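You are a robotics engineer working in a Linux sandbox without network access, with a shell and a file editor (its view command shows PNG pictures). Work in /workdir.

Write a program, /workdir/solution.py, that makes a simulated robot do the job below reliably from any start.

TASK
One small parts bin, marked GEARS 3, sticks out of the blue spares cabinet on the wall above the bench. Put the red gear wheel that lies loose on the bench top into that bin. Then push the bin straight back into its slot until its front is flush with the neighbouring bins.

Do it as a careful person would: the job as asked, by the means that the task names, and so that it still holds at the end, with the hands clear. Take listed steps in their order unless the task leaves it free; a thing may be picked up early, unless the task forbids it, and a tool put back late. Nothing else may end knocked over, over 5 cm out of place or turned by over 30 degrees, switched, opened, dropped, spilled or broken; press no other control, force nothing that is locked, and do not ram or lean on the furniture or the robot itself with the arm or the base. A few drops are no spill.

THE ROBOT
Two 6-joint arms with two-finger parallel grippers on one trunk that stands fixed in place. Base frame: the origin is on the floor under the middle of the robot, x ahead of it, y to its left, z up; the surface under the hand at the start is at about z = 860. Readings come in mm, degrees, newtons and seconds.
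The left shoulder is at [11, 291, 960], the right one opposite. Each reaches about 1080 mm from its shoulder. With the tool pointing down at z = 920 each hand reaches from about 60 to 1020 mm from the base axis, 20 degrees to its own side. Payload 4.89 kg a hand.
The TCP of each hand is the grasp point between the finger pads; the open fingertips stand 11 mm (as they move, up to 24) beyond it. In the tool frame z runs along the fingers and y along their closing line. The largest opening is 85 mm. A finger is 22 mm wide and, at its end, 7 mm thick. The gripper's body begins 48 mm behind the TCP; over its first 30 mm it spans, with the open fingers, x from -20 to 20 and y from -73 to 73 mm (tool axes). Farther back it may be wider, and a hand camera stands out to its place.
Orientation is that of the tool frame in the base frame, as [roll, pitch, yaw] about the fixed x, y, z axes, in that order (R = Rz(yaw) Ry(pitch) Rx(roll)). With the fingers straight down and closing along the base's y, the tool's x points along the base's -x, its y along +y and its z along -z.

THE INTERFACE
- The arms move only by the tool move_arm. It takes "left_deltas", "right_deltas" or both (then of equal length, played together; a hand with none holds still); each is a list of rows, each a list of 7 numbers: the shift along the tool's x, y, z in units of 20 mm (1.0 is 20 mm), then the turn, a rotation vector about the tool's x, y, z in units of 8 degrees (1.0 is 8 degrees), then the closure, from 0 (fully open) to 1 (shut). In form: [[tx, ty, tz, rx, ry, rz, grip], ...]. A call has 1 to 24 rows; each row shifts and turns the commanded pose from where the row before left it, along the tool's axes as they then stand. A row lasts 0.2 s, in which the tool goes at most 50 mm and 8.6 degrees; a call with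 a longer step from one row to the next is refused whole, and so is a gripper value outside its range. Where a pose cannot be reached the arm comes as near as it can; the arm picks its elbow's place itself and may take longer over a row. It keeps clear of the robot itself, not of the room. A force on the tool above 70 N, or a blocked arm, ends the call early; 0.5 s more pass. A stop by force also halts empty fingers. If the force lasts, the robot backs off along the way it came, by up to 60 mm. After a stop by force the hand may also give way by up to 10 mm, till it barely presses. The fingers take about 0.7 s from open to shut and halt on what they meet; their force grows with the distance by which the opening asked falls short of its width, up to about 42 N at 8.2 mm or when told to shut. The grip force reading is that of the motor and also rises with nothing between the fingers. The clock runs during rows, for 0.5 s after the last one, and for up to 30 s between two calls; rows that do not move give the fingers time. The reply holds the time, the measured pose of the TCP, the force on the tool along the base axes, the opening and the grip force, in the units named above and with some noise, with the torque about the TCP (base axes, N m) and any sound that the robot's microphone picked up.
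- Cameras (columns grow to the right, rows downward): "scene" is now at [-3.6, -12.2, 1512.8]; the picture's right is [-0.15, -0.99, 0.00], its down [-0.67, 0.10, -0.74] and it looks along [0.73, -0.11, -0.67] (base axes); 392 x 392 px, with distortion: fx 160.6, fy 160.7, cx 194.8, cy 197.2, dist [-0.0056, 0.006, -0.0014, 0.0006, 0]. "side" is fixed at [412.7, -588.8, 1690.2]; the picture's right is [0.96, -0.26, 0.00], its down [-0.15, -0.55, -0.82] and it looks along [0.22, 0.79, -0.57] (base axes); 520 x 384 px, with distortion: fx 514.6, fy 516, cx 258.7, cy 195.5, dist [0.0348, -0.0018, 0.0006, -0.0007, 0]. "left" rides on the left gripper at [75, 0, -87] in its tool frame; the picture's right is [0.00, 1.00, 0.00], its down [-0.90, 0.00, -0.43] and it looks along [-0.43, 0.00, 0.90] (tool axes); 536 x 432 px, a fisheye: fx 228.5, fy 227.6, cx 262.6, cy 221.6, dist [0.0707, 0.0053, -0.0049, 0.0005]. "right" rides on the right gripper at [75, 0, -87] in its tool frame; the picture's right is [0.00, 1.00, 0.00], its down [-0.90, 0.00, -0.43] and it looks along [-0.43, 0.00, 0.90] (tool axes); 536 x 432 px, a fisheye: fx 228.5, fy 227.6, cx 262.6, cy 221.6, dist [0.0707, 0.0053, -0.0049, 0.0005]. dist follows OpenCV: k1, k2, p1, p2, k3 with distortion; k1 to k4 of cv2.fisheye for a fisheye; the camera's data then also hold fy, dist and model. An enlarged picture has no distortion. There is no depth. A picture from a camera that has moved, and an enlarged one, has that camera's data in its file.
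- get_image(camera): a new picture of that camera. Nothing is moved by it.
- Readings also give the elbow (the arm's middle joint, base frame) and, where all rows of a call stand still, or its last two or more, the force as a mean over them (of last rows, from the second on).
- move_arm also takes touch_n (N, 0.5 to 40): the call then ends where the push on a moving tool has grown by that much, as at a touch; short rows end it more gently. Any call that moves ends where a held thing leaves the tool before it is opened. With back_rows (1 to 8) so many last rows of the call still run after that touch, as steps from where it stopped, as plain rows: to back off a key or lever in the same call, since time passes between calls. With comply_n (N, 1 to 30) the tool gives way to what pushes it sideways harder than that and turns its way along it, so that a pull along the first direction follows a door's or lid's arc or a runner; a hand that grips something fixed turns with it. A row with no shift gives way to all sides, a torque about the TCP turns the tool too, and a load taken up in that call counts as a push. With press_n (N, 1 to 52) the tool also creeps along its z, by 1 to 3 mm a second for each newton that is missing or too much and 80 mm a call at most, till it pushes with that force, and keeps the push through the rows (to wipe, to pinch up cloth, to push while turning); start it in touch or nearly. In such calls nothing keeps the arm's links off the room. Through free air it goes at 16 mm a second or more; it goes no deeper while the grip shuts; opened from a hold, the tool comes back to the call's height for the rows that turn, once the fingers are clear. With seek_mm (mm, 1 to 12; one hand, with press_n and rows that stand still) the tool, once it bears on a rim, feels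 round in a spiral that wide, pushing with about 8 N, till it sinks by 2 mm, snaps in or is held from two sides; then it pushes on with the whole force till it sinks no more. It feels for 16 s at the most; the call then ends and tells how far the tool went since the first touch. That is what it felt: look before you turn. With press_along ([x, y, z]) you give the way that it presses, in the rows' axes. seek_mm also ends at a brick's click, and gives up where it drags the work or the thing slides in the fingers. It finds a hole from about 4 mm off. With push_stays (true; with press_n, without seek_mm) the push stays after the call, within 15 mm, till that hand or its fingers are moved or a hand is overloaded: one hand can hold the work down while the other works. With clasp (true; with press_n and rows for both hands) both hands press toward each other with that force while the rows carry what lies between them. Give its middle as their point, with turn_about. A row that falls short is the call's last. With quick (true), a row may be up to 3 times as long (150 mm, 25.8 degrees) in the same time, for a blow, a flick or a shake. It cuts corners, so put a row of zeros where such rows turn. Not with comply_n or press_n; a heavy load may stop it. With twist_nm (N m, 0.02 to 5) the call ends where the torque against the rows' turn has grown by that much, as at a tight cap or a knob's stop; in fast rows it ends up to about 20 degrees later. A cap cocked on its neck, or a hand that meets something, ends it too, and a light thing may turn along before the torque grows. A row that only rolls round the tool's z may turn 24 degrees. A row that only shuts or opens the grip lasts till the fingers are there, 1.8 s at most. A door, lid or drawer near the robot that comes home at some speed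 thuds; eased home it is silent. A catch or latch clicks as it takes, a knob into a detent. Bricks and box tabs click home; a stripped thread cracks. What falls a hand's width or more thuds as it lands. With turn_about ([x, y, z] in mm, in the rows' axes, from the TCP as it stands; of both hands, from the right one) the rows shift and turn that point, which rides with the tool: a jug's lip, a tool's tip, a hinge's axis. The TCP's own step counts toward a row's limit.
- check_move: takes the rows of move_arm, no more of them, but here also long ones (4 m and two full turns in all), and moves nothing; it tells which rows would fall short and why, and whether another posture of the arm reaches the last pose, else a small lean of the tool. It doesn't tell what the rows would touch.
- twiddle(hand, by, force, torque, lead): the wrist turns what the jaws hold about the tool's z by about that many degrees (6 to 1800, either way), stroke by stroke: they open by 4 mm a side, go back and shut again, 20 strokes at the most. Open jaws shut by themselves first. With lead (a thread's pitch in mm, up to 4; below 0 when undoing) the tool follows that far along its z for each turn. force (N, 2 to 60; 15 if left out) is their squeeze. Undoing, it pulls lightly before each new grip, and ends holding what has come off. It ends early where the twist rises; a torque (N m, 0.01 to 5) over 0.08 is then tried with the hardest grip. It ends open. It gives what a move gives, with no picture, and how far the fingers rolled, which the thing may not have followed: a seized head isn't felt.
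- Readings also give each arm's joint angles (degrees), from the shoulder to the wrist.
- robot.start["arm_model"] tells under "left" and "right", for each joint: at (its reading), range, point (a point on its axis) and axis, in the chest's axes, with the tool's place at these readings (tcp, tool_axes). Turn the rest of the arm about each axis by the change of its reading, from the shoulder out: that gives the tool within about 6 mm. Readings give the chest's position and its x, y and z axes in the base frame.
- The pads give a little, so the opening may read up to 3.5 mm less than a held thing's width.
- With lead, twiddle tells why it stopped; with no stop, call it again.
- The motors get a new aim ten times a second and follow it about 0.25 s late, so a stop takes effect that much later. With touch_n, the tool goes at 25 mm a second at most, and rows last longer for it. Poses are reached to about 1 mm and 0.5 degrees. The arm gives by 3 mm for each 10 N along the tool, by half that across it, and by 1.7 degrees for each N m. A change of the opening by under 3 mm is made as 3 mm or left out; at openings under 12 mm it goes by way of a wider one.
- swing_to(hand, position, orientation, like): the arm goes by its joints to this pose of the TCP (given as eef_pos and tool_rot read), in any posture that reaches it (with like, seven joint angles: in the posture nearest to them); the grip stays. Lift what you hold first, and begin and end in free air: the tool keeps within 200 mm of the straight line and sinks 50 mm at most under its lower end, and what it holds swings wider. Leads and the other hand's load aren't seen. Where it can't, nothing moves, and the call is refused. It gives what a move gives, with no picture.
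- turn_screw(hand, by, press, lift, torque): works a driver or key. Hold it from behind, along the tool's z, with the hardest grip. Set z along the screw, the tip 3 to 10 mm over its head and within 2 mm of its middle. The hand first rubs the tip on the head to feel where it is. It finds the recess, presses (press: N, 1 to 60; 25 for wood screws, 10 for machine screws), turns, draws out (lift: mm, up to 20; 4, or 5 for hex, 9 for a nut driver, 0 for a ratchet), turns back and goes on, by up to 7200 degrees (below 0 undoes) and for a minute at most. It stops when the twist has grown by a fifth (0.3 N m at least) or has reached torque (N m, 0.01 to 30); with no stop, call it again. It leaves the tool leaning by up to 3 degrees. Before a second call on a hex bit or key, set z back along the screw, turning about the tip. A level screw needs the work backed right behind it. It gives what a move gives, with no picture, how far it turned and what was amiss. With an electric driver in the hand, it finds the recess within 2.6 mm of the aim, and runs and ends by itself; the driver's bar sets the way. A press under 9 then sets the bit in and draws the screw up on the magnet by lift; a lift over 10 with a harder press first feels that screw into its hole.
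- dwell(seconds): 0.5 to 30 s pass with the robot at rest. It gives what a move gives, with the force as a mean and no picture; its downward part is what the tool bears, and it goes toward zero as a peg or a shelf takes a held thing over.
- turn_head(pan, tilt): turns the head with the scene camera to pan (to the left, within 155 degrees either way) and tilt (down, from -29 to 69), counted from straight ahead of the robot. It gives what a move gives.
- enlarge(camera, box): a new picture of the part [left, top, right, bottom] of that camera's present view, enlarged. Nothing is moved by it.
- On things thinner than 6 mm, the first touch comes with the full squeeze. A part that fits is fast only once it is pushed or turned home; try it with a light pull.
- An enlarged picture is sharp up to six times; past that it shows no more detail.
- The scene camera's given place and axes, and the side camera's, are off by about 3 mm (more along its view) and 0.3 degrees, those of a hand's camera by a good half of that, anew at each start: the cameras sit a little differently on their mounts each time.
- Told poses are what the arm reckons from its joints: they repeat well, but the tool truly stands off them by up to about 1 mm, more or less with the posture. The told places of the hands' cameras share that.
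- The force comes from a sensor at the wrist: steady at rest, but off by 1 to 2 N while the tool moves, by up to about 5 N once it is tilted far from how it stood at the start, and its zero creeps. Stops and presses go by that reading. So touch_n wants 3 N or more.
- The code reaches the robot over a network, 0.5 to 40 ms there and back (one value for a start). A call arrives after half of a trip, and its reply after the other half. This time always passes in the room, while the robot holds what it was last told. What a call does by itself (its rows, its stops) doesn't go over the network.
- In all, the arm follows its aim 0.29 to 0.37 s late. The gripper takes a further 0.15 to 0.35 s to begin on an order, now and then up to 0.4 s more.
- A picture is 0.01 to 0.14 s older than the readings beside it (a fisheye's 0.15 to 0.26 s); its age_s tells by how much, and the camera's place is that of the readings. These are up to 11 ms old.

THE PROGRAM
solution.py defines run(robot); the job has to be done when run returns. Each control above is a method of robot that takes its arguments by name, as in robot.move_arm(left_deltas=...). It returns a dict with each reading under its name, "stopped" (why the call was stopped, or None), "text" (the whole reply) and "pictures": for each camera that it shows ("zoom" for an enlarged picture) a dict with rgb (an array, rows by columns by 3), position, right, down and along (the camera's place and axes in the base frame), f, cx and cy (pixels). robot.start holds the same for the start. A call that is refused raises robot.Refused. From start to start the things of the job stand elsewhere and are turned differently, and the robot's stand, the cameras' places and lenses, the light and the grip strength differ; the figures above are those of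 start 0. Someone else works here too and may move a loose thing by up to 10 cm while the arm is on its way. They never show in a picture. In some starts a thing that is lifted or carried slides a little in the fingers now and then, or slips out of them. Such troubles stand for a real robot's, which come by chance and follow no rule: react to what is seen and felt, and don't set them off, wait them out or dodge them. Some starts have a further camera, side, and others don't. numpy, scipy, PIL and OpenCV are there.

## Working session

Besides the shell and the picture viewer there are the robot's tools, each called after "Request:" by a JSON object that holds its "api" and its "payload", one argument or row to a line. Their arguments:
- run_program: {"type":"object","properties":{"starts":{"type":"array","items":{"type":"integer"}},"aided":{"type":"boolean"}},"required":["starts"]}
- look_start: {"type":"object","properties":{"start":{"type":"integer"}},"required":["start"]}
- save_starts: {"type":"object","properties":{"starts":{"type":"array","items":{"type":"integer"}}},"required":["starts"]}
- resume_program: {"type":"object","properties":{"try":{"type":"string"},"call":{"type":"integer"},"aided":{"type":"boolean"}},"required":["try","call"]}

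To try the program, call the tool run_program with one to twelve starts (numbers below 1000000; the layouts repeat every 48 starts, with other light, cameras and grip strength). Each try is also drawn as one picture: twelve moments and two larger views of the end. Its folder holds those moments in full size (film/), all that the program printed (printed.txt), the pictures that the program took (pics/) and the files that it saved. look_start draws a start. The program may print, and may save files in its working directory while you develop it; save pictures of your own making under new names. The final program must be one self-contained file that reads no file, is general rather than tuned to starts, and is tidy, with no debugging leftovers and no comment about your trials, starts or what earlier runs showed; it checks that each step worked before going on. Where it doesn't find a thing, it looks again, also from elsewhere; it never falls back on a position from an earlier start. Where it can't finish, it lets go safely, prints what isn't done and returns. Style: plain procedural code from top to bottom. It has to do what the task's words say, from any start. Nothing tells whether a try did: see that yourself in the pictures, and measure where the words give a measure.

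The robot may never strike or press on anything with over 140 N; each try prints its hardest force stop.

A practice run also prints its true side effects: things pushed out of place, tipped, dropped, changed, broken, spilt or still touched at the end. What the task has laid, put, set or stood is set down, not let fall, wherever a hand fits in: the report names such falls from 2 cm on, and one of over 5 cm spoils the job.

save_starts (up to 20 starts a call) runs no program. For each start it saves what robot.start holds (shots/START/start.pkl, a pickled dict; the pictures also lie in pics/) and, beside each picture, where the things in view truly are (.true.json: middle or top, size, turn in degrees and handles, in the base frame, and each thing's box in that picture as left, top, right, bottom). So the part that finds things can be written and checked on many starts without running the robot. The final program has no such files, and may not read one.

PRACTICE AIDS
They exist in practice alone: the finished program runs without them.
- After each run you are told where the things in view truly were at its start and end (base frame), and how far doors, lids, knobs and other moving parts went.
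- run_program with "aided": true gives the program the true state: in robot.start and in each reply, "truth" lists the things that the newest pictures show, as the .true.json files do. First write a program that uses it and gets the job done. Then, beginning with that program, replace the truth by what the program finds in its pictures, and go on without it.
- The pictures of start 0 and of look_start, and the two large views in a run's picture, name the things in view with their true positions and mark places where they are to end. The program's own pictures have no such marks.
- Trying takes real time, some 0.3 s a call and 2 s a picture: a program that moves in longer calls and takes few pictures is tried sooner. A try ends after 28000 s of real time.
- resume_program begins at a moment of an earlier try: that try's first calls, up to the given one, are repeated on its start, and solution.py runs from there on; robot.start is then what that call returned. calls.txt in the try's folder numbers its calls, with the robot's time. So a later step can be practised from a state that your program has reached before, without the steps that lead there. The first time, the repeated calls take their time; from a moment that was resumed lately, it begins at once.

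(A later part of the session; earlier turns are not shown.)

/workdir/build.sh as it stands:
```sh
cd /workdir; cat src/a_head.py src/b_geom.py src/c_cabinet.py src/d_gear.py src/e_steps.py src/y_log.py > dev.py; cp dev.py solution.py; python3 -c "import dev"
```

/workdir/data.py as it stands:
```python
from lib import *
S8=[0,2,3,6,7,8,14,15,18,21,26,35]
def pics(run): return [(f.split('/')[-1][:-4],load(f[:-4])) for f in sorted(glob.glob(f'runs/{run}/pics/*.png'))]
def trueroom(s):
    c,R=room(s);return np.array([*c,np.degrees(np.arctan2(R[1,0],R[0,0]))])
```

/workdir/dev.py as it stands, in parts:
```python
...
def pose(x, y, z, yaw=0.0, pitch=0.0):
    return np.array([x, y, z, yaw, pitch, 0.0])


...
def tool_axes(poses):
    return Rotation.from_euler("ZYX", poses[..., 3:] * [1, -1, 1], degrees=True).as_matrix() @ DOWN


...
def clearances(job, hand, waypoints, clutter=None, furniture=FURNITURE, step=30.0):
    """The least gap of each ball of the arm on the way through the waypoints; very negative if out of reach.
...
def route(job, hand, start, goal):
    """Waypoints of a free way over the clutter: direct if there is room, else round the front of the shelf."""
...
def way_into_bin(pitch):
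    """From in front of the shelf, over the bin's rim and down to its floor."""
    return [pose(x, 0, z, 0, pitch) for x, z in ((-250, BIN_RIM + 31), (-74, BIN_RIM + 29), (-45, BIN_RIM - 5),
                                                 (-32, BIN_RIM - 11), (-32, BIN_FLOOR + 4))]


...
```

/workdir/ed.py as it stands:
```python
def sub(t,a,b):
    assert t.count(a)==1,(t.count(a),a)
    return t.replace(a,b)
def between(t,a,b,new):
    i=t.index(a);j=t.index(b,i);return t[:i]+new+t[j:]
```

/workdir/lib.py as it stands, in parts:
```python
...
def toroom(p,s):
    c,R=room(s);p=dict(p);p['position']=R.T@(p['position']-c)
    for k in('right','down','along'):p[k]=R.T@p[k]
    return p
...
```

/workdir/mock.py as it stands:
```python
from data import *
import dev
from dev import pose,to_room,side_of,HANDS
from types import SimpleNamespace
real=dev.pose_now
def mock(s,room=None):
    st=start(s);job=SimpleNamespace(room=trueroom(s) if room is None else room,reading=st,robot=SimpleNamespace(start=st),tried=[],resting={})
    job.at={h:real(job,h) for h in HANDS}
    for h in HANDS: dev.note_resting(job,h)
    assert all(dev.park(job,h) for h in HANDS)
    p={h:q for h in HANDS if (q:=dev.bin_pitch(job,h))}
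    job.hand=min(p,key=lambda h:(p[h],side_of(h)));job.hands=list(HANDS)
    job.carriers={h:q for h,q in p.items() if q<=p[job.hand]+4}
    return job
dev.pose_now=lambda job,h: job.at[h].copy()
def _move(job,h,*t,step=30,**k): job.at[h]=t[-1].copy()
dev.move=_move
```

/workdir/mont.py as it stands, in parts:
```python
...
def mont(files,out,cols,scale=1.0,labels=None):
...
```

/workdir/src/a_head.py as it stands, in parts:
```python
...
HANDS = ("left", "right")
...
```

```bash
cd /workdir && sh build.sh && grep -e "red in bin" -e "  in bin" runs/020_start49/log.txt runs/020_start112/log.txt runs/019_start96/log.txt | cut -c6-120; cat > t_binview.py <<'EOF'
from mock import *
import sys
jobs={s:mock(s) for s in range(36) if s!=30}
for v in eval(sys.argv[1]):
    v=pose(*v);cam=v[:3]+dev.tool_axes(v)@dev.CAMERA_FROM_TIPS;k=32/(cam[2]-1181)
    res={h:[(round(float(dev.clearances(j,h,[v,v]).min())),bool(dev.route(j,h,dev.way_into_bin(40)[0],v))) for s,j in jobs.items() if h in j.carriers] for h in HANDS}
    print(v[:5],'cam',cam.round(),'sees x>%.0f |y| hidden %.0f'%(-98+(-98-cam[0])*k,max(0,abs(cam[1])-41)*k),{h:(max(r)[0],sum(x[1] for x in r),len(r)) for h,r in res.items()})
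EOF
python3 t_binview.py "[(-50,0,1245,0,62),(-55,30,1255,45,62),(-55,-30,1255,-45,62),(-60,60,1260,45,62),(-60,-60,1260,-45,62),(-60,60,1280,45,72),(-60,-60,1280,-45,72),(-62,80,1270,60,72),(-62,-80,1270,-60,72),(-55,50,1265,30,62),(-55,-50,1265,-30,62),(-50,0,1270,0,62)]"
python3 - <<'EOF'
import os;os.chdir('/workdir')
from data import *
A=[]
for run,s in (('020_start49',1),('019_start96',0)):
    for n,p in pics(run):
        if 'zoom' not in n and np.linalg.norm(toroom(p,s)['position']-[-182,0,1231])<12:
            A.append(p['rgb'][:300,110:430,::-1].copy());break
mont(A,'my/binview.png',2,1.3,['49','96'])
EOF
```

```text
020_start49/log.txt:  in bin [-32.3 -0.1 1156.4 -0.2 40.0 0.0] None 24
020_start49/log.txt:  red in bin 0
020_start49/log.txt:  red in bin 0
020_start49/log.txt:  red in bin 0
020_start49/log.txt:  red in bin 0
020_start112/log.txt:  in bin [-32.1 -0.8 1154.0 0.2 40.2 -0.4] None 23.8
020_start112/log.txt:  red in bin 0
020_start112/log.txt:  red in bin 0
020_start112/log.txt:  red in bin 9
020_start112/log.txt:  red in bin 0
019_start96/log.txt:  in bin [-33.1 -0.2 1155.9 0.3 39.6 0.1] None 23.5
019_start96/log.txt:  red in bin 438
[ -50.    0. 1245.    0.   62.] cam [-183.    0. 1231.] sees x>-43 |y| hidden 0 {'left': (27, 33, 33), 'right': (27, 30, 30)}
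[ -55.   30. 1255.   45.   62.] cam [-149.  -64. 1241.] sees x>-71 |y| hidden 12 {'left': (10, 30, 33), 'right': (10, 30, 30)}
[ -55.  -30. 1255.  -45.   62.] cam [-149.   64. 1241.] sees x>-71 |y| hidden 12 {'left': (10, 31, 33), 'right': (10, 4, 30)}
[ -60.   60. 1260.   45.   62.] cam [-154.  -34. 1246.] sees x>-70 |y| hidden 0 {'left': (15, 30, 33), 'right': (15, 30, 30)}
[ -60.  -60. 1260.  -45.   62.] cam [-154.   34. 1246.] sees x>-70 |y| hidden 0 {'left': (15, 31, 33), 'right': (15, 4, 30)}
[ -60.   60. 1280.   45.   72.] cam [-151.  -31. 1243.] sees x>-71 |y| hidden 0 {'left': (16, 30, 33), 'right': (16, 30, 30)}
[ -60.  -60. 1280.  -45.   72.] cam [-151.   31. 1243.] sees x>-71 |y| hidden 0 {'left': (16, 32, 33), 'right': (-999, 0, 30)}
[ -62.   80. 1270.   60.   72.] cam [-126.  -31. 1233.] sees x>-81 |y| hidden 0 {'left': (12, 2, 33), 'right': (12, 30, 30)}
[ -62.  -80. 1270.  -60.   72.] cam [-126.   31. 1233.] sees x>-81 |y| hidden 0 {'left': (12, 31, 33), 'right': (-999, 0, 30)}
[ -55.   50. 1265.   30.   62.] cam [-170.  -16. 1251.] sees x>-65 |y| hidden 0 {'left': (13, 33, 33), 'right': (13, 30, 30)}
[ -55.  -50. 1265.  -30.   62.] cam [-170.   16. 1251.] sees x>-65 |y| hidden 0 {'left': (13, 33, 33), 'right': (13, 23, 30)}
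[ -50.    0. 1270.    0.   62.] cam [-183.    0. 1256.] sees x>-62 |y| hidden 0 {'left': (9, 0, 33), 'right': (9, 0, 30)}
```

View /workdir/my/binview.png

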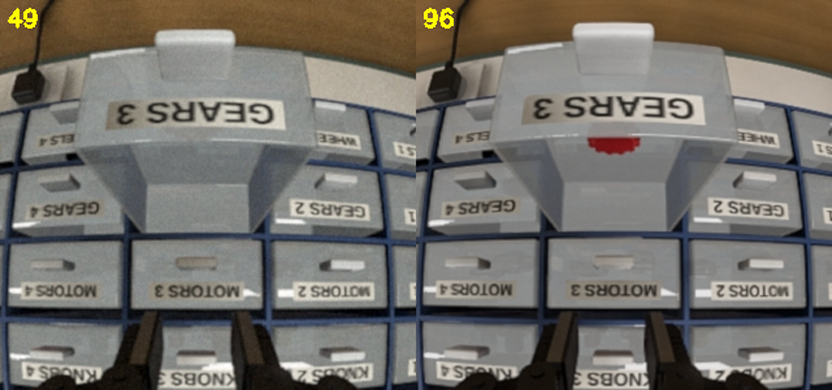

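```bash
cd /workdir && ls && cat build.sh final.py && cat src/a_head.py src/b_geom.py
```

```text
build.sh
data.py
dev.py
ed.py
final.py
head.py
lib.py
mk_drop.py
mock.py
mont.py
my
pics
rep.py
runs
shots
solution.py
src
start0
summ.py
t_binview.py
t_cand.py
t_col.py
t_dbg.py
t_flush.py
t_lost.py
t_map.py
t_mask.py
t_plan.py
t_r.py
t_route.py
t_sv.py
t_sweep.py
t_tri.py
cd /workdir; cat src/a_head.py src/b_geom.py src/c_cabinet.py src/d_gear.py src/e_steps.py src/y_log.py > dev.py; cp dev.py solution.py; python3 -c "import dev"
import re
from ed import *
t=''.join(open(f'src/{n}.py').read() for n in ('a_head','b_geom','c_cabinet','d_gear','e_steps'))
t=sub(t,'''                if move(job, job.hand, waypoint, step=12):
                    log("  climb stopped", job.reading["stopped"])
''','''                move(job, job.hand, waypoint, step=12)
''')
t=re.sub(r'^ *(if patch.width > 25: )?(log|dump)\(.*\n','',t,flags=re.M)
assert not re.search(r'(?<![.\w])(log|dump|open)\(',t)
compile(t,'solution.py','exec')
open('solution.py','w').write(t)
"""Put the loose red gear wheel into the GEARS 3 bin, then push the bin flush.

Everything is planned in the room frame, which is found from the cabinet's blue grid: its origin is on the
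floor under the middle of the cabinet's front, x points into the wall, y to the left and z up.
A pose is [x, y, z, yaw, pitch, roll] of the fingertips in that frame (mm, degrees). With all angles zero the
fingers point down and close along y; pitch swings the fingertips forward, away from the hand's camera.
"""
from itertools import combinations, product
from types import SimpleNamespace

import cv2
import numpy as np
from scipy import ndimage, optimize
from scipy.spatial.distance import cdist
from scipy.spatial.transform import Rotation

# The furniture, in the room frame.
BENCH_Z = 860.0
MID_BENCH_X = (-440.0, -250.0)                  # clear of both the bench's edge and the shelf
CLUTTER_TOP = 1075.0
BAR_X = 5.5
BAR_Y = 92.0 * np.arange(-2.5, 3)
BAR_Z = 1076.5 + 56.0 * np.arange(5)
LABEL_Z = 1170.0
BIN_FLOOR, BIN_RIM = 1141.0, 1181.0
SURROUNDINGS = np.array([
    [[-146, -425, 1398], [150, 2500, 1800]],    # shelf with what stands on it
    [[-100, -355, 1275], [150, -320, 1400]],    # shelf bracket
    [[100, -3000, 0], [500, 3000, 2500]],       # wall with its trunking
    [[68, -3000, 935], [100, 3000, 1020]],      # plugs in the trunking
], float)
FURNITURE = np.vstack([SURROUNDINGS, [
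    [[-22, -235, 1075], [150, 235, 1307]],      # cabinet with its pull tabs
    [[-122, -43, 1135], [0, 43, 1183]],         # the open bin
]])
UNKNOWN_ROOM = np.array([3000.0, 0.0, 0.0, 0.0])
VOXEL = 5.0
BENCH_LOW = np.array([-495.0, -440.0, BENCH_Z + 5])
BENCH_HIGH = np.array([70.0, 700.0, CLUTTER_TOP])

# The robot.
HANDS = ("left", "right")
DOWN = np.diag([-1.0, 1.0, -1.0])
UPPER_ARM, FOREARM, WRIST_SIDE, WRIST_LINK, TOOL_LENGTH = 425.0, 392.0, 134.0, 100.0, 242.0
TIP = 23.5                                      # fingertips beyond the TCP when they hold the gear
FINGER_WIDTH, PAD_THICKNESS, PAD_ROOT = 22.0, 5.5, -13.0
CAMERA_FROM_TIPS = np.array([75.0, 0.0, -87.0 - TIP])
HEAD_RADIUS = 110.0
# Balls (x, y, z, radius; tool frame) over the hand, opened for picking, and over its camera's line of sight.
# Each has a twin at -y.
HALF_HAND = np.array([
    [5, 28, 13, 8], [-5, 28, 13, 8], [5, 29, 0, 9], [-5, 29, 0, 9], [5, 30, -14, 10], [-5, 30, -14, 10],
    [0, 42, -29, 13], [0, 48, -45, 14], [0, 53, -61, 14], [0, 56, -76, 14], [0, 22, -35, 18], [0, 20, -60, 22],
    [0, 25, -85, 22], [24, 10, -115, 15], [-24, 10, -115, 15], [10, 24, -115, 15], [-10, 24, -115, 15],
    [-44, 12, -97, 16], [-44, 12, -115, 16], [81, 4, -102, 20], [55, 1, -118, 12],
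    [15, 1, -8, 11], [30, 1, -37, 9], [45, 1, -65, 7],
    [0, 1, -145, 41], [0, 1, -175, 43], [0, 1, -210, 41], [0, 1, -242, 42], [0, 1, -278, 45]], float)
HAND_BALLS = np.vstack([HALF_HAND, HALF_HAND * [1, -1, 1, 1]])

# The job.
GEAR_TEETH = 12
GEAR_THICKNESS = 8.0
LYING_Z = BENCH_Z + GEAR_THICKNESS / 2
GEAR_SPAN = 29.1                                # longest extent of the gear's outline, seen from anywhere
WIDE, PICK_OPENING, RELEASE_OPENING, PUSH_OPENING = 85.0, 42.0, 30.0, 46.0
TRAVEL_Z = 1120.0
GRASP_PITCHES = (-30, -20, -10, 0, 10, 20, 30, 38, 45)
APPROACHES = ("from mid-bench", "from above", "along the fingers")
PUSH_Z, PUSH_PITCH = 1150.0, 60.0
CABINET_VIEW = np.array([-240.0, 0, 1290, 0, 60, 0])
BIN_VIEW = np.array([-50.0, 0, 1245, 0, 62, 0])
# Views (x, y, yaw, pitch) of the hand's camera: over the bench for searching, and round the gear for mapping.
SEARCH_VIEWS = ((-420, -130, 0, 0), (-260, -120, 70, 0), (-420, 180, 0, 0), (-260, 220, -70, 0), (-420, -340, 0, 0),
                (-260, -340, 70, 0), (-560, 0, 0, 0), (-300, 20, 0, 35), (-300, -250, 0, 35), (-420, 420, 0, 0))
INNER_RING = ((130, -150, 80, 0), (-80, -180, 0, 0), (-190, 0, 0, 0), (-80, 180, 0, 0), (130, 150, -80, 0),
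              (0, 0, 0, 0))
OUTER_RING = ((0, -270, 75, 30), (-200, -170, 35, 30), (-200, 170, -35, 30), (0, 270, -75, 30))


class Trouble(Exception):
    """A step cannot be done, and the job has to end."""


# ---------------------------------------------------------------- frames and arm geometry

def pose(x, y, z, yaw=0.0, pitch=0.0):
    return np.array([x, y, z, yaw, pitch, 0.0])


def turn_z(degrees):
    return Rotation.from_euler("z", degrees, degrees=True).as_matrix()


def to_base(room, points):
    """Room points in the base frame; room is the frame's [x, y, z, yaw]."""
    return np.asarray(points) @ turn_z(room[3]).T + room[:3]


def to_room(room, points):
    return (np.asarray(points) - room[:3]) @ turn_z(room[3])


def tool_axes(poses):
    return Rotation.from_euler("ZYX", poses[..., 3:] * [1, -1, 1], degrees=True).as_matrix() @ DOWN


def tool_frames(room, poses):
    """TCP positions and tool axes of these poses, in the base frame."""
    axes = turn_z(room[3]) @ tool_axes(poses)
    return to_base(room, poses[:, :3]) - TIP * axes[:, :, 2], axes


def side_of(hand):
    return 1.0 if hand == "left" else -1.0


def other_hand(hand):
    return "right" if hand == "left" else "left"


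def axes_now(job, hand):
    return Rotation.from_euler("xyz", job.reading[hand + "_tool_rot"], degrees=True).as_matrix()


def pose_now(job, hand):
    """The measured pose, with its yaw counted on the turn that the wrist joint is really on."""
    axes = axes_now(job, hand)
    tip = to_room(job.room, job.reading[hand + "_eef_pos"] + TIP * axes[:, 2])
    yaw, pitch, roll = Rotation.from_matrix(axes @ DOWN).as_euler("ZYX", degrees=True)
    joints = job.reading[hand + "_joint angles"]
    yaw += 360 * round((side_of(hand) * (joints[6] - joints[0]) - yaw) / 360)
    return np.array([*tip, yaw - job.room[3], -pitch, roll])


def trace(waypoints, step=30.0, turn=7.0):
    """Poses on the straight lines through the waypoints, at most step mm and turn degrees apart."""
    poses = [waypoints[0][None]]
    for a, b in zip(waypoints, waypoints[1:]):
        count = max(1, np.linalg.norm(b[:3] - a[:3]) / step, np.abs(b[3:] - a[3:]).sum() / turn)
        poses.append(np.linspace(a, b, int(np.ceil(count)) + 1)[1:])
    return np.vstack(poses)


def arm_balls(job, hand, poses):
    """Elbow-up inverse kinematics: (in reach or not, centres in the room frame, radii) of balls over the arm."""
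    def dot(a, b):
        return (a * b).sum(-1, keepdims=True)

    tcp, axes = tool_frames(job.room, poses)
    foot = np.add(job.reading["chest position"], job.robot.start["arm_model"][hand]["point"][0])
    mirror = np.array([1.0, -side_of(hand), 1.0])
    up = np.array([0.0, 0.0, 1.0])
    tool_x, tool_z = axes[:, :, 0] * mirror, axes[:, :, 2] * mirror
    wrist = (tcp - foot) * mirror - TOOL_LENGTH * tool_z
    spread = np.maximum(np.hypot(wrist[:, 0], wrist[:, 1]), WRIST_SIDE)
    heading = np.arctan2(wrist[:, 1], wrist[:, 0]) - np.arcsin(WRIST_SIDE / spread)
    ahead = np.stack([np.cos(heading), np.sin(heading), 0 * heading], -1)
    across = np.cross(up, ahead)
    link = np.cross(tool_z, across)
    link /= np.linalg.norm(link, axis=1, keepdims=True) + 1e-9
    inner = wrist - WRIST_LINK * link
    out, high = dot(inner, ahead), dot(inner, up)
    bend = np.arccos(np.clip((out ** 2 + high ** 2 - UPPER_ARM ** 2 - FOREARM ** 2) / (2 * UPPER_ARM * FOREARM), -1, 1))
    lift = np.arctan2(out, high) - np.arctan2(FOREARM * np.sin(bend), UPPER_ARM + FOREARM * np.cos(bend))
    roll = np.arctan2(dot(link, np.cross(tool_z, tool_x)), -dot(link, tool_x))[:, 0]
    usual_roll = heading + side_of(hand) * np.radians(poses[:, 3] + job.room[3])
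    roll += 2 * np.pi * np.round((usual_roll - roll) / (2 * np.pi))
    in_reach = ((np.abs(np.degrees(bend[:, 0]) - 85) < 69) & (np.abs(np.degrees(roll)) < 168)
                & (np.abs(dot(tool_z, across)[:, 0]) < 0.93) & (spread > 220))

    elbow = UPPER_ARM * (np.sin(lift) * ahead + np.cos(lift) * up)
    forearm_end = inner - WRIST_SIDE * across
    links = [(inner + t * link, 44) for t in (50, 0, -30)] + [(inner - t * across, 46) for t in (50, 100, 150)]
    links += [(elbow + t * (forearm_end - elbow), 48) for t in np.linspace(0.15, 0.88, 6)]
    links += [(elbow, 70), (elbow + 70 * across, 65)]
    links += [(t * elbow + WRIST_SIDE * across, 70) for t in np.linspace(0, 1, 5)]
    arm = np.stack([centre for centre, _ in links], 1) * mirror + foot
    gripper = tcp[:, None] + np.einsum("nij,bj->nbi", axes, HAND_BALLS[:, :3])
    radii = np.concatenate([HAND_BALLS[:, 3], [radius for _, radius in links]])
    return in_reach, to_room(job.room, np.concatenate([gripper, arm], 1)), radii


def note_resting(job, hand):
    """Note the space that this arm takes up while the other one works."""
    _, centres, radii = arm_balls(job, hand, pose_now(job, hand)[None])
    job.resting[hand] = to_base(job.room, centres[0]), radii


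def box_distance(points, low, high):
    return np.linalg.norm(np.maximum(np.maximum(low - points, points - high), 0), axis=-1)


def clearances(job, hand, waypoints, clutter=None, furniture=FURNITURE, step=30.0):
    """The least gap of each ball of the arm on the way through the waypoints; very negative if out of reach.

    Without a map of the clutter, all the space just over the bench counts as taken.
    """
    in_reach, centres, radii = arm_balls(job, hand, trace(waypoints, step, 15.0)[1:])
    if not in_reach.all():
        return np.full(len(radii), -999.0)
    gaps = box_distance(centres, BENCH_LOW, BENCH_HIGH)
    if clutter is not None:
        cells = np.moveaxis((centres - BENCH_LOW) / VOXEL, -1, 0)
        mapped = ndimage.map_coordinates(clutter, cells, order=1, mode="nearest")
        gaps = np.where(gaps > 0, np.hypot(gaps, np.maximum(mapped, 0)), mapped)
    for low, high in furniture:
        gaps = np.minimum(gaps, box_distance(centres, low, high))
    post = to_room(job.room, np.zeros(3))[:2]
    gaps = np.minimum(gaps, np.linalg.norm(centres[..., :2] - post, axis=-1) - HEAD_RADIUS)
    resting, resting_radii = job.resting[other_hand(hand)]
    apart = cdist(centres.reshape(-1, 3), to_room(job.room, resting)) - resting_radii
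    return np.minimum(gaps, apart.min(1).reshape(gaps.shape)).min(0) - radii


# ---------------------------------------------------------------- moving

def play(job, hand, rows, **options):
    """Play rows of shifts and turns at the hand's present grip. Tells why it was stopped, or None."""
    grip = 1 - job.opening[hand] / WIDE
    rows = [[*map(float, row), grip] for row in rows]
    for first in range(0, len(rows), 24):
        job.reading = job.robot.move_arm(**{hand + "_deltas": rows[first:first + 24]}, **options)
        if job.reading["stopped"]:
            break
    return job.reading["stopped"]


def move(job, hand, *waypoints, step=30.0, **options):
    """Go in straight lines through these poses, step mm a row. Tells why it was stopped, or None."""
    tcp, axes = tool_frames(job.room, trace([pose_now(job, hand), *waypoints], step))
    back = axes[:-1].transpose(0, 2, 1)
    shifts = np.einsum("nij,nj->ni", back, np.diff(tcp, axis=0)) / 20
    turns = Rotation.from_matrix(back @ axes[1:]).as_rotvec(degrees=True) / 8
    return play(job, hand, np.vstack([np.hstack([shifts, turns]), np.zeros((2, 6))]), **options)


def set_opening(job, hand, opening):
    job.opening[hand] = opening
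    play(job, hand, np.zeros((3, 6)))


def route(job, hand, start, goal):
    """Waypoints of a free way over the clutter: direct if there is room, else round the front of the shelf."""
    def drawn_back(p):
        return pose(min(p[0], -290), p[1], max(p[2], TRAVEL_Z + 30), p[3], p[4])

    middle = (start + goal) / 2
    ways = [[goal], [drawn_back(goal), goal], [drawn_back(start), drawn_back(goal), goal]]
    ways += [[drawn_back(start), pose(x, y, TRAVEL_Z + 30, yaw), drawn_back(goal), goal]
             for x in (-310, -400) for y in (middle[1], goal[1], start[1]) for yaw in (middle[3], goal[3], start[3])]
    at_start, at_goal = (clearances(job, hand, [end, end]).min() for end in (start, goal))
    for margin in (25, 10) if at_goal > 10 else ():
        for way in ways:
            if clearances(job, hand, [start] + way).min() > min(margin, at_start - 3, at_goal - 3):
                return way
    return None


def travel(job, hand, goal, *onward):
    """Go to a pose through free air, and straight on through any further ones. Tells whether the hand got there."""
    way = route(job, hand, pose_now(job, hand), goal)
    if way is None or any(move(job, hand, waypoint) for waypoint in way[:-1]) or move(job, hand, goal, *onward):
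        return False
    return np.abs(pose_now(job, hand) - [goal, *onward][-1]).max() < 5


def park(job, hand):
    """Take a hand out to its own side, clear of the other arm and of the head camera's view. Tells whether it did."""
    for x, y in ((400, 600), (380, 500), (300, 420)):
        if travel(job, hand, pose(*to_room(job.room, [x, side_of(hand) * y, 1230]), yaw=-job.room[3])):
            note_resting(job, hand)
            return True
    return False


# ---------------------------------------------------------------- pictures

def project(picture, points):
    """Pixel columns and rows of points in the base frame."""
    offset = np.asarray(points) - picture["position"]
    x, y, z = offset @ picture["right"], offset @ picture["down"], offset @ picture["along"]
    k = picture.get("dist", np.zeros(5))
    if picture.get("model") == "fisheye":
        radius = np.hypot(x, y) + 1e-9
        angle = np.minimum(np.arctan2(radius, z), 1.5)
        scale = angle * np.polyval([*k[::-1], 1], angle ** 2) / radius
    else:
        z = np.maximum(z, 1.0)
        scale = np.polyval([k[1], k[0], 1], np.minimum((x * x + y * y) / (z * z), 4)) / z
    return np.stack([picture["cx"] + picture["f"] * scale * x,
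                     picture["cy"] + picture.get("fy", picture["f"]) * scale * y], -1)


def sight_lines(picture, pixels):
    """Unit directions, in the base frame, in which these pixels look."""
    lens = np.array([[picture["f"], 0, picture["cx"]], [0, picture.get("fy", picture["f"]), picture["cy"]], [0, 0, 1]])
    undistort = cv2.fisheye.undistortPoints if picture.get("model") == "fisheye" else cv2.undistortPoints
    flat = undistort(np.array(pixels, float).reshape(-1, 1, 2), lens, np.array(picture.get("dist", np.zeros(5))))[:, 0]
    lines = flat @ np.array([picture["right"], picture["down"]]) + picture["along"]
    return lines / np.linalg.norm(lines, axis=1, keepdims=True)


def sample(image, pixels):
    """Values of a one-channel image at pixel positions; zero outside it."""
    return ndimage.map_coordinates(image, [pixels[..., 1], pixels[..., 0]], order=1)


def corrected(job, camera, picture):
    """The picture with its camera's place put right, if it is a hand's camera that has been checked."""
    if camera not in job.camera_error:
        return picture
    return {**picture, "position": picture["position"] - axes_now(job, camera) @ job.camera_error[camera]}


def photo(job, camera):
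    return corrected(job, camera, job.robot.get_image(camera=camera)["pictures"][camera])


def enlarged(job, camera, middle, half):
    """An enlarged picture of the square round a pixel, moved inside the camera's view if need be."""
    rows, columns = job.robot.start["pictures"][camera]["rgb"].shape[:2]
    half = int(min(half, rows // 2 - 1))
    column, row = (int(np.clip(at, half, size - half - 1)) for at, size in zip(middle, (columns, rows)))
    box = [column - half, row - half, column + half, row + half]
    return corrected(job, camera, job.robot.enlarge(camera=camera, box=box)["pictures"]["zoom"])


def check_camera(job, hand):
    """Measure how far off the told place of a hand's camera is, from where it sees the shut fingers' pale pads."""
    set_opening(job, hand, 0)
    view = photo(job, hand)
    set_opening(job, hand, WIDE)
    step, slack = 0.25, 32
    y, z = np.mgrid[-19:19.1:step, -32:8.1:step]
    flank = np.stack([FINGER_WIDTH / 2 + 0 * y, y, z], -1) @ axes_now(job, hand).T + job.reading[hand + "_eef_pos"]
    seen = sample(view["rgb"].min(2).astype(np.float32), project(view, flank))
    pads = ((np.abs(y) < PAD_THICKNESS) & (z > PAD_ROOT)).astype(np.float32)[slack:-slack, slack:-slack]
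    _, match, _, (along, across) = cv2.minMaxLoc(cv2.matchTemplate(seen, pads, cv2.TM_CCOEFF_NORMED))
    log("camera", hand, match, step * (across - slack), step * (along - slack))
    if match > 0.6:
        error = step * np.array([0, across - slack, along - slack])
        sight = np.array([FINGER_WIDTH / 2, 0, PAD_ROOT - TIP]) - CAMERA_FROM_TIPS
        job.camera_error[hand] = error - sight * (sight @ error) / (sight @ sight)
```

```bash
cd /workdir && cat src/c_cabinet.py src/d_gear.py
```

```text
# ---------------------------------------------------------------- the cabinet

def blueness(picture, blur):
    red, green, blue = cv2.split(cv2.GaussianBlur(picture["rgb"].astype(np.float32), (0, 0), 0.6))
    return cv2.GaussianBlur(np.clip((blue - np.maximum(red, green)) / (blue + 25), -0.12, 0.35), (0, 0), blur)


def grid_points(per_cell):
    """Points on the cabinet's upright and level bars, each set with the way across its bars."""
    def along(bars):
        return (bars[:-1, None] + np.diff(bars)[:, None] * (np.arange(per_cell) + 1) / (per_cell + 1)).ravel()

    upright = np.array([[BAR_X, y, z] for y in BAR_Y for z in along(BAR_Z)])
    level = np.array([[BAR_X, y, z] for z in BAR_Z for y in along(BAR_Y)])
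    return (upright, np.array([0, 1.0, 0])), (level, np.array([0, 0, 1.0]))


def grid_score(picture, blue, rooms, per_cell, aside):
    """For each room frame, by how much the bars are bluer than what lies to both sides of them."""
    cos, sin = np.cos(np.radians(rooms[:, 3:])), np.sin(np.radians(rooms[:, 3:]))

    def seen(points):
        x, y, z = points.T
        places = np.stack([cos * x - sin * y, sin * x + cos * y, z + 0 * cos], -1) + rooms[:, None, :3]
        return sample(blue, project(picture, places))

    return sum((seen(bars) - np.maximum(seen(bars + aside * way), seen(bars - aside * way))).mean(1)
               for bars, way in grid_points(per_cell)) / 2


def fit_grid(picture, room, blurs, free_height):
    """Refine a room frame on ever sharper copies of the picture (blurs in mm). Gives it with its score."""
    scale = np.array([6.0, 6.0, 6.0 * free_height, 2.0])
    pixels_per_mm = picture["f"] / np.linalg.norm(to_base(room, [0, 0, BAR_Z[2]]) - picture["position"])
    for blur in blurs:
        blue = blueness(picture, blur * pixels_per_mm)
        best = optimize.minimize(lambda change: -grid_score(picture, blue, (room + change * scale)[None], 5, 14)[0],
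                                 np.zeros(4), method="Nelder-Mead",
                                 options={"initial_simplex": np.eye(5, 4, -1), "xatol": 0.02, "fatol": 1e-5})
        room = room + best.x * scale
    return room, -best.fun


def search_grid(picture):
    """The room frame that best explains a head camera's picture, with its score."""
    rows, columns = picture["rgb"].shape[:2]
    blue = blueness(picture, 2.5)
    middles = np.mgrid[0:columns:4, 0:rows:4].reshape(2, -1).T
    around = sample(blueness(picture, 25), middles)
    lines = sight_lines(picture, middles[around >= np.percentile(around, 85)])
    lines = lines[lines[:, 2] < -0.15]
    if len(lines) == 0:
        return None, 0.0
    spots = picture["position"] + lines * (BAR_Z[2] - picture["position"][2]) / lines[:, 2:]
    starts = []
    for yaw in range(-72, 73, 6):
        rooms = np.column_stack([spots[:, :2], 0 * spots[:, 0], np.degrees(np.arctan2(spots[:, 1], spots[:, 0])) + yaw])
        scores = grid_score(picture, blue, rooms, 1, 24)
        starts += [(scores[i], rooms[i]) for i in np.argsort(scores)[-4:]]
    starts.sort(key=lambda start: -start[0])
    return max((fit_grid(picture, room, (4, 2), False) for _, room in starts[:8]), key=lambda fit: fit[1])


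def bin_protrusion(job, picture):
    """How far the bin's front stands before its neighbours', from where its label's GEARS matches theirs."""
    grey = cv2.GaussianBlur(picture["rgb"].astype(np.float32).mean(2), (0, 0), 0.8)

    def word(x, y, margin=0.0):
        across, high = np.meshgrid(y + np.arange(-17 - margin, 29 + margin, 0.5), LABEL_Z + np.arange(-5, 5.5, 0.5))
        points = to_base(job.room, np.stack([x + 0 * high, across, high], -1))
        return sample(grey, project(picture, points))

    pitch = BAR_Y[1] - BAR_Y[0]
    depths = np.arange(-10, 125, 0.5)
    neighbours = word(0, pitch), word(0, -pitch)
    match = [np.mean([cv2.matchTemplate(word(-depth, 0, 4), neighbour, cv2.TM_CCOEFF_NORMED).max()
                      for neighbour in neighbours]) for depth in depths]
    return depths[np.argmax(match)], max(match)


# ---------------------------------------------------------------- the gear and what stands round it

def colour_ratios(picture):
    """Logarithms of red over green and of green over blue, which hardly change with the light's strength."""
    red, green, blue = cv2.split(cv2.GaussianBlur(picture["rgb"].astype(np.float32), (0, 0), 0.8) + 3)
    return np.log(red / green) * (red > 24), np.log(green / blue)


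def red_mask(picture, least=0.75):
    """The red pixels, with those that a sheen turns pink."""
    redness, yellowness = colour_ratios(picture)
    enough = np.clip(0.35 + 1.5 * yellowness, 0.35, least)
    return ((redness > enough) & (yellowness > -0.35) & (yellowness < 0.5)).astype(np.uint8)


def toothedness(outline):
    """Depth of the gear's tooth pattern in a flat outline, as a share of its radius."""
    moments = cv2.moments(outline.astype(np.float32))
    middle = np.array([moments["m10"], moments["m01"]]) / moments["m00"]
    spread, ways = np.linalg.eigh([[moments["mu20"], moments["mu11"]], [moments["mu11"], moments["mu02"]]])
    x, y = ((outline - middle) @ ways / np.sqrt(np.abs(spread))).T
    angles = np.linspace(-np.pi, np.pi, 180, endpoint=False)
    waves = np.abs(np.fft.rfft(np.interp(angles, np.arctan2(y, x), np.hypot(x, y), period=2 * np.pi)))
    return 2 * (waves[GEAR_TEETH] - waves[3:GEAR_TEETH - 2].max()) / waves[0]


def red_patches(job, picture, least=0.75, height=LYING_Z):
    """The red patches of a picture.

    Each has its line of sight from the eye, the reach along it at which it would be as large as the gear, and the
    place and the size (the gear's is 1) that it would have at the given height.
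    """
    rows, columns = picture["rgb"].shape[:2]
    eye = to_room(job.room, picture["position"])
    patches = []
    for outline in cv2.findContours(red_mask(picture, least), cv2.RETR_EXTERNAL, cv2.CHAIN_APPROX_NONE)[0]:
        pixels = outline[:, 0]
        if cv2.contourArea(outline) < 6 or pixels.min() == 0 or (pixels.max(0) >= [columns - 1, rows - 1]).any():
            continue
        lines = sight_lines(picture, pixels) @ turn_z(job.room[3])
        frame = np.linalg.svd(lines, full_matrices=False)[2]
        flat = (1000 * lines @ frame[1:].T).astype(np.float32)
        hull = cv2.convexHull(flat)
        moments = cv2.moments(hull)
        middle = np.array([moments["m10"], moments["m01"]]) / moments["m00"] / 1000
        line = frame[0] * np.sign(frame[0] @ lines[0]) + middle @ frame[1:]
        span = np.linalg.norm(hull - hull[:, 0], axis=-1).max() / 1000 + 0.5 / picture["f"]
        if line[2] > -0.2:
            continue
        reach, to_height = GEAR_SPAN / span, (height - eye[2]) / line[2]
        patches.append(SimpleNamespace(
            pixel=pixels.mean(0), width=np.ptp(pixels, axis=0).max(), eye=eye, line=line, reach=reach,
            place=eye + to_height * line, size=to_height / reach,
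            solid=cv2.contourArea(flat) / moments["m00"], teeth=toothedness(flat)))
    return patches


def agreed_place(patches, slack):
    """The point at which most views, three at least, see a patch of the gear's size within the slack; or None."""
    def meeting_point(group):
        across = [np.eye(3) - np.outer(patch.line, patch.line) for patch in group]
        return np.linalg.lstsq(sum(across), sum(way @ patch.eye for way, patch in zip(across, group)), rcond=None)[0]

    def one_per_view(point):
        return {tuple(np.round(patch.eye / 50)): patch for patch in patches
                if np.linalg.norm(np.cross(point - patch.eye, patch.line)) < 5
                and abs((point - patch.eye) @ patch.line / patch.reach - 1) < slack}.values()

    most = max((one_per_view(meeting_point(pair)) for pair in combinations(patches, 2)), key=len, default=[])
    return meeting_point(most) if len(most) >= 3 else None


def bare_wood(job, picture):
    """Two masks of the pixels that show bare wood: any, and that in the bench top's own tone."""
    redness, yellowness = colour_ratios(picture)
    x, y = np.mgrid[BENCH_LOW[0]:BENCH_HIGH[0]:15, BENCH_LOW[1]:BENCH_HIGH[1]:15]
    pixels = project(picture, to_base(job.room, np.stack([x, y, BENCH_Z + 0 * x], -1)))
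    reds, yellows = sample(redness, pixels), sample(yellowness, pixels)
    wood = (reds > 0.12) & (reds < 0.55) & (yellows > 0.25) & (yellows < 0.85)
    if wood.sum() < 100:
        return np.zeros((2, *redness.shape), np.float32)
    redness, yellowness = redness - np.median(reds[wood]), yellowness - np.median(yellows[wood])
    wood = (redness > -0.1) & (redness < 0.2) & (yellowness > -0.14) & (yellowness < 0.17)
    masks = (cv2.medianBlur(mask.astype(np.uint8), 3) for mask in (wood, wood & (redness + yellowness > -0.08)))
    return np.array([cv2.morphologyEx(mask, cv2.MORPH_OPEN, np.ones((5, 5), np.uint8)) for mask in masks], np.float32)


def bare_support(job, picture, gear):
    """Mask of the pixels round a gear that lies on top of something which show that thing's surface."""
    def circle(radius):
        angles = np.radians(np.arange(0, 360, 10))
        points = gear + np.stack([radius * np.cos(angles), radius * np.sin(angles), 0 * angles - 4], -1)
        return project(picture, to_base(job.room, points))

    red = red_mask(picture, 0.62)
    mask = np.zeros(red.shape, np.float32)
    if gear[2] > LYING_Z + 10 and sample(red, circle(6)).mean() > 0.3 > sample(red, circle(22)).mean():
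        cv2.fillConvexPoly(mask, circle(70).astype(np.int32), 1.0)
        for channel in cv2.split(np.log(cv2.GaussianBlur(picture["rgb"], (0, 0), 0.8) + np.float32(10))):
            mask *= np.abs(channel - np.median(sample(channel, circle(22)))) < 0.3
    return mask


def silhouette(picture, points):
    """Mask of the pixels that voxels at these points of the base frame would cover."""
    mask = np.zeros(picture["rgb"].shape[:2], np.float32)
    columns, rows = np.clip(project(picture, points).round(), 0, np.array(mask.shape[::-1]) - 1).astype(int).T
    mask[rows, columns] = 1
    return cv2.dilate(mask, np.ones((5, 5), np.uint8))


def clutter_map(job, pictures, gear):
    """Signed distance to the things on the bench.

    Space is free where any picture shows bare wood, or what the gear lies on, through it; paler wood may be a board.
    Of the rest, that is taken which rises from the bench, or which in several pictures hides wood that nothing else
    hides. Left out are what lies lower than the gear, and the strip under the cabinet, which has the wall behind it.
    """
    cells = np.stack(np.meshgrid(*(np.arange(low, high + 1, VOXEL) for low, high in zip(BENCH_LOW, BENCH_HIGH)),
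                                 indexing="ij"), -1)
    unseen = (np.linalg.norm(cells[..., :2] - gear[:2], axis=-1) > GEAR_SPAN * 0.7) | (cells[..., 2] > gear[2] + 50)
    unseen &= cells[..., 0] < 0
    cells = to_base(job.room, cells)
    woods = [bare_wood(job, picture) for picture in pictures]
    for picture, (any_wood, bench_wood) in zip(pictures, woods):
        pixels, low = project(picture, cells[unseen]), cells[unseen][:, 2] < BENCH_Z + 18
        any_floor = np.maximum(any_wood, bare_support(job, picture, gear))
        unseen[unseen] = np.where(low, sample(bench_wood, pixels), sample(any_floor, pixels)) < 0.9

    taken = ndimage.binary_opening(unseen, np.ones((2, 2, 1), bool))
    feet = ndimage.binary_opening(taken[:, :, 2:10].any(2), np.ones((4, 4), bool))
    taken[:, :, 10:] &= ndimage.binary_dilation(feet, iterations=5)[..., None]
    parts, _ = ndimage.label(taken)
    taken &= np.isin(parts, parts[:, :, :8])

    aloft = unseen & ~taken
    votes = 0
    for picture in pictures:
        due_wood = silhouette(picture, cells[:, :, 0].reshape(-1, 3)) * (1 - silhouette(picture, cells[taken]))
        votes += sample(due_wood * np.max(woods, (0, 1)), project(picture, cells[aloft]))
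    taken[aloft] = votes > 0.45 * len(pictures)
    parts, _ = ndimage.label(taken)
    taken &= (np.bincount(parts.ravel())[parts] >= 15) & (cells[..., 2] - job.room[2] > gear[2])
    return VOXEL * (ndimage.distance_transform_edt(~taken) - ndimage.distance_transform_edt(taken))
```

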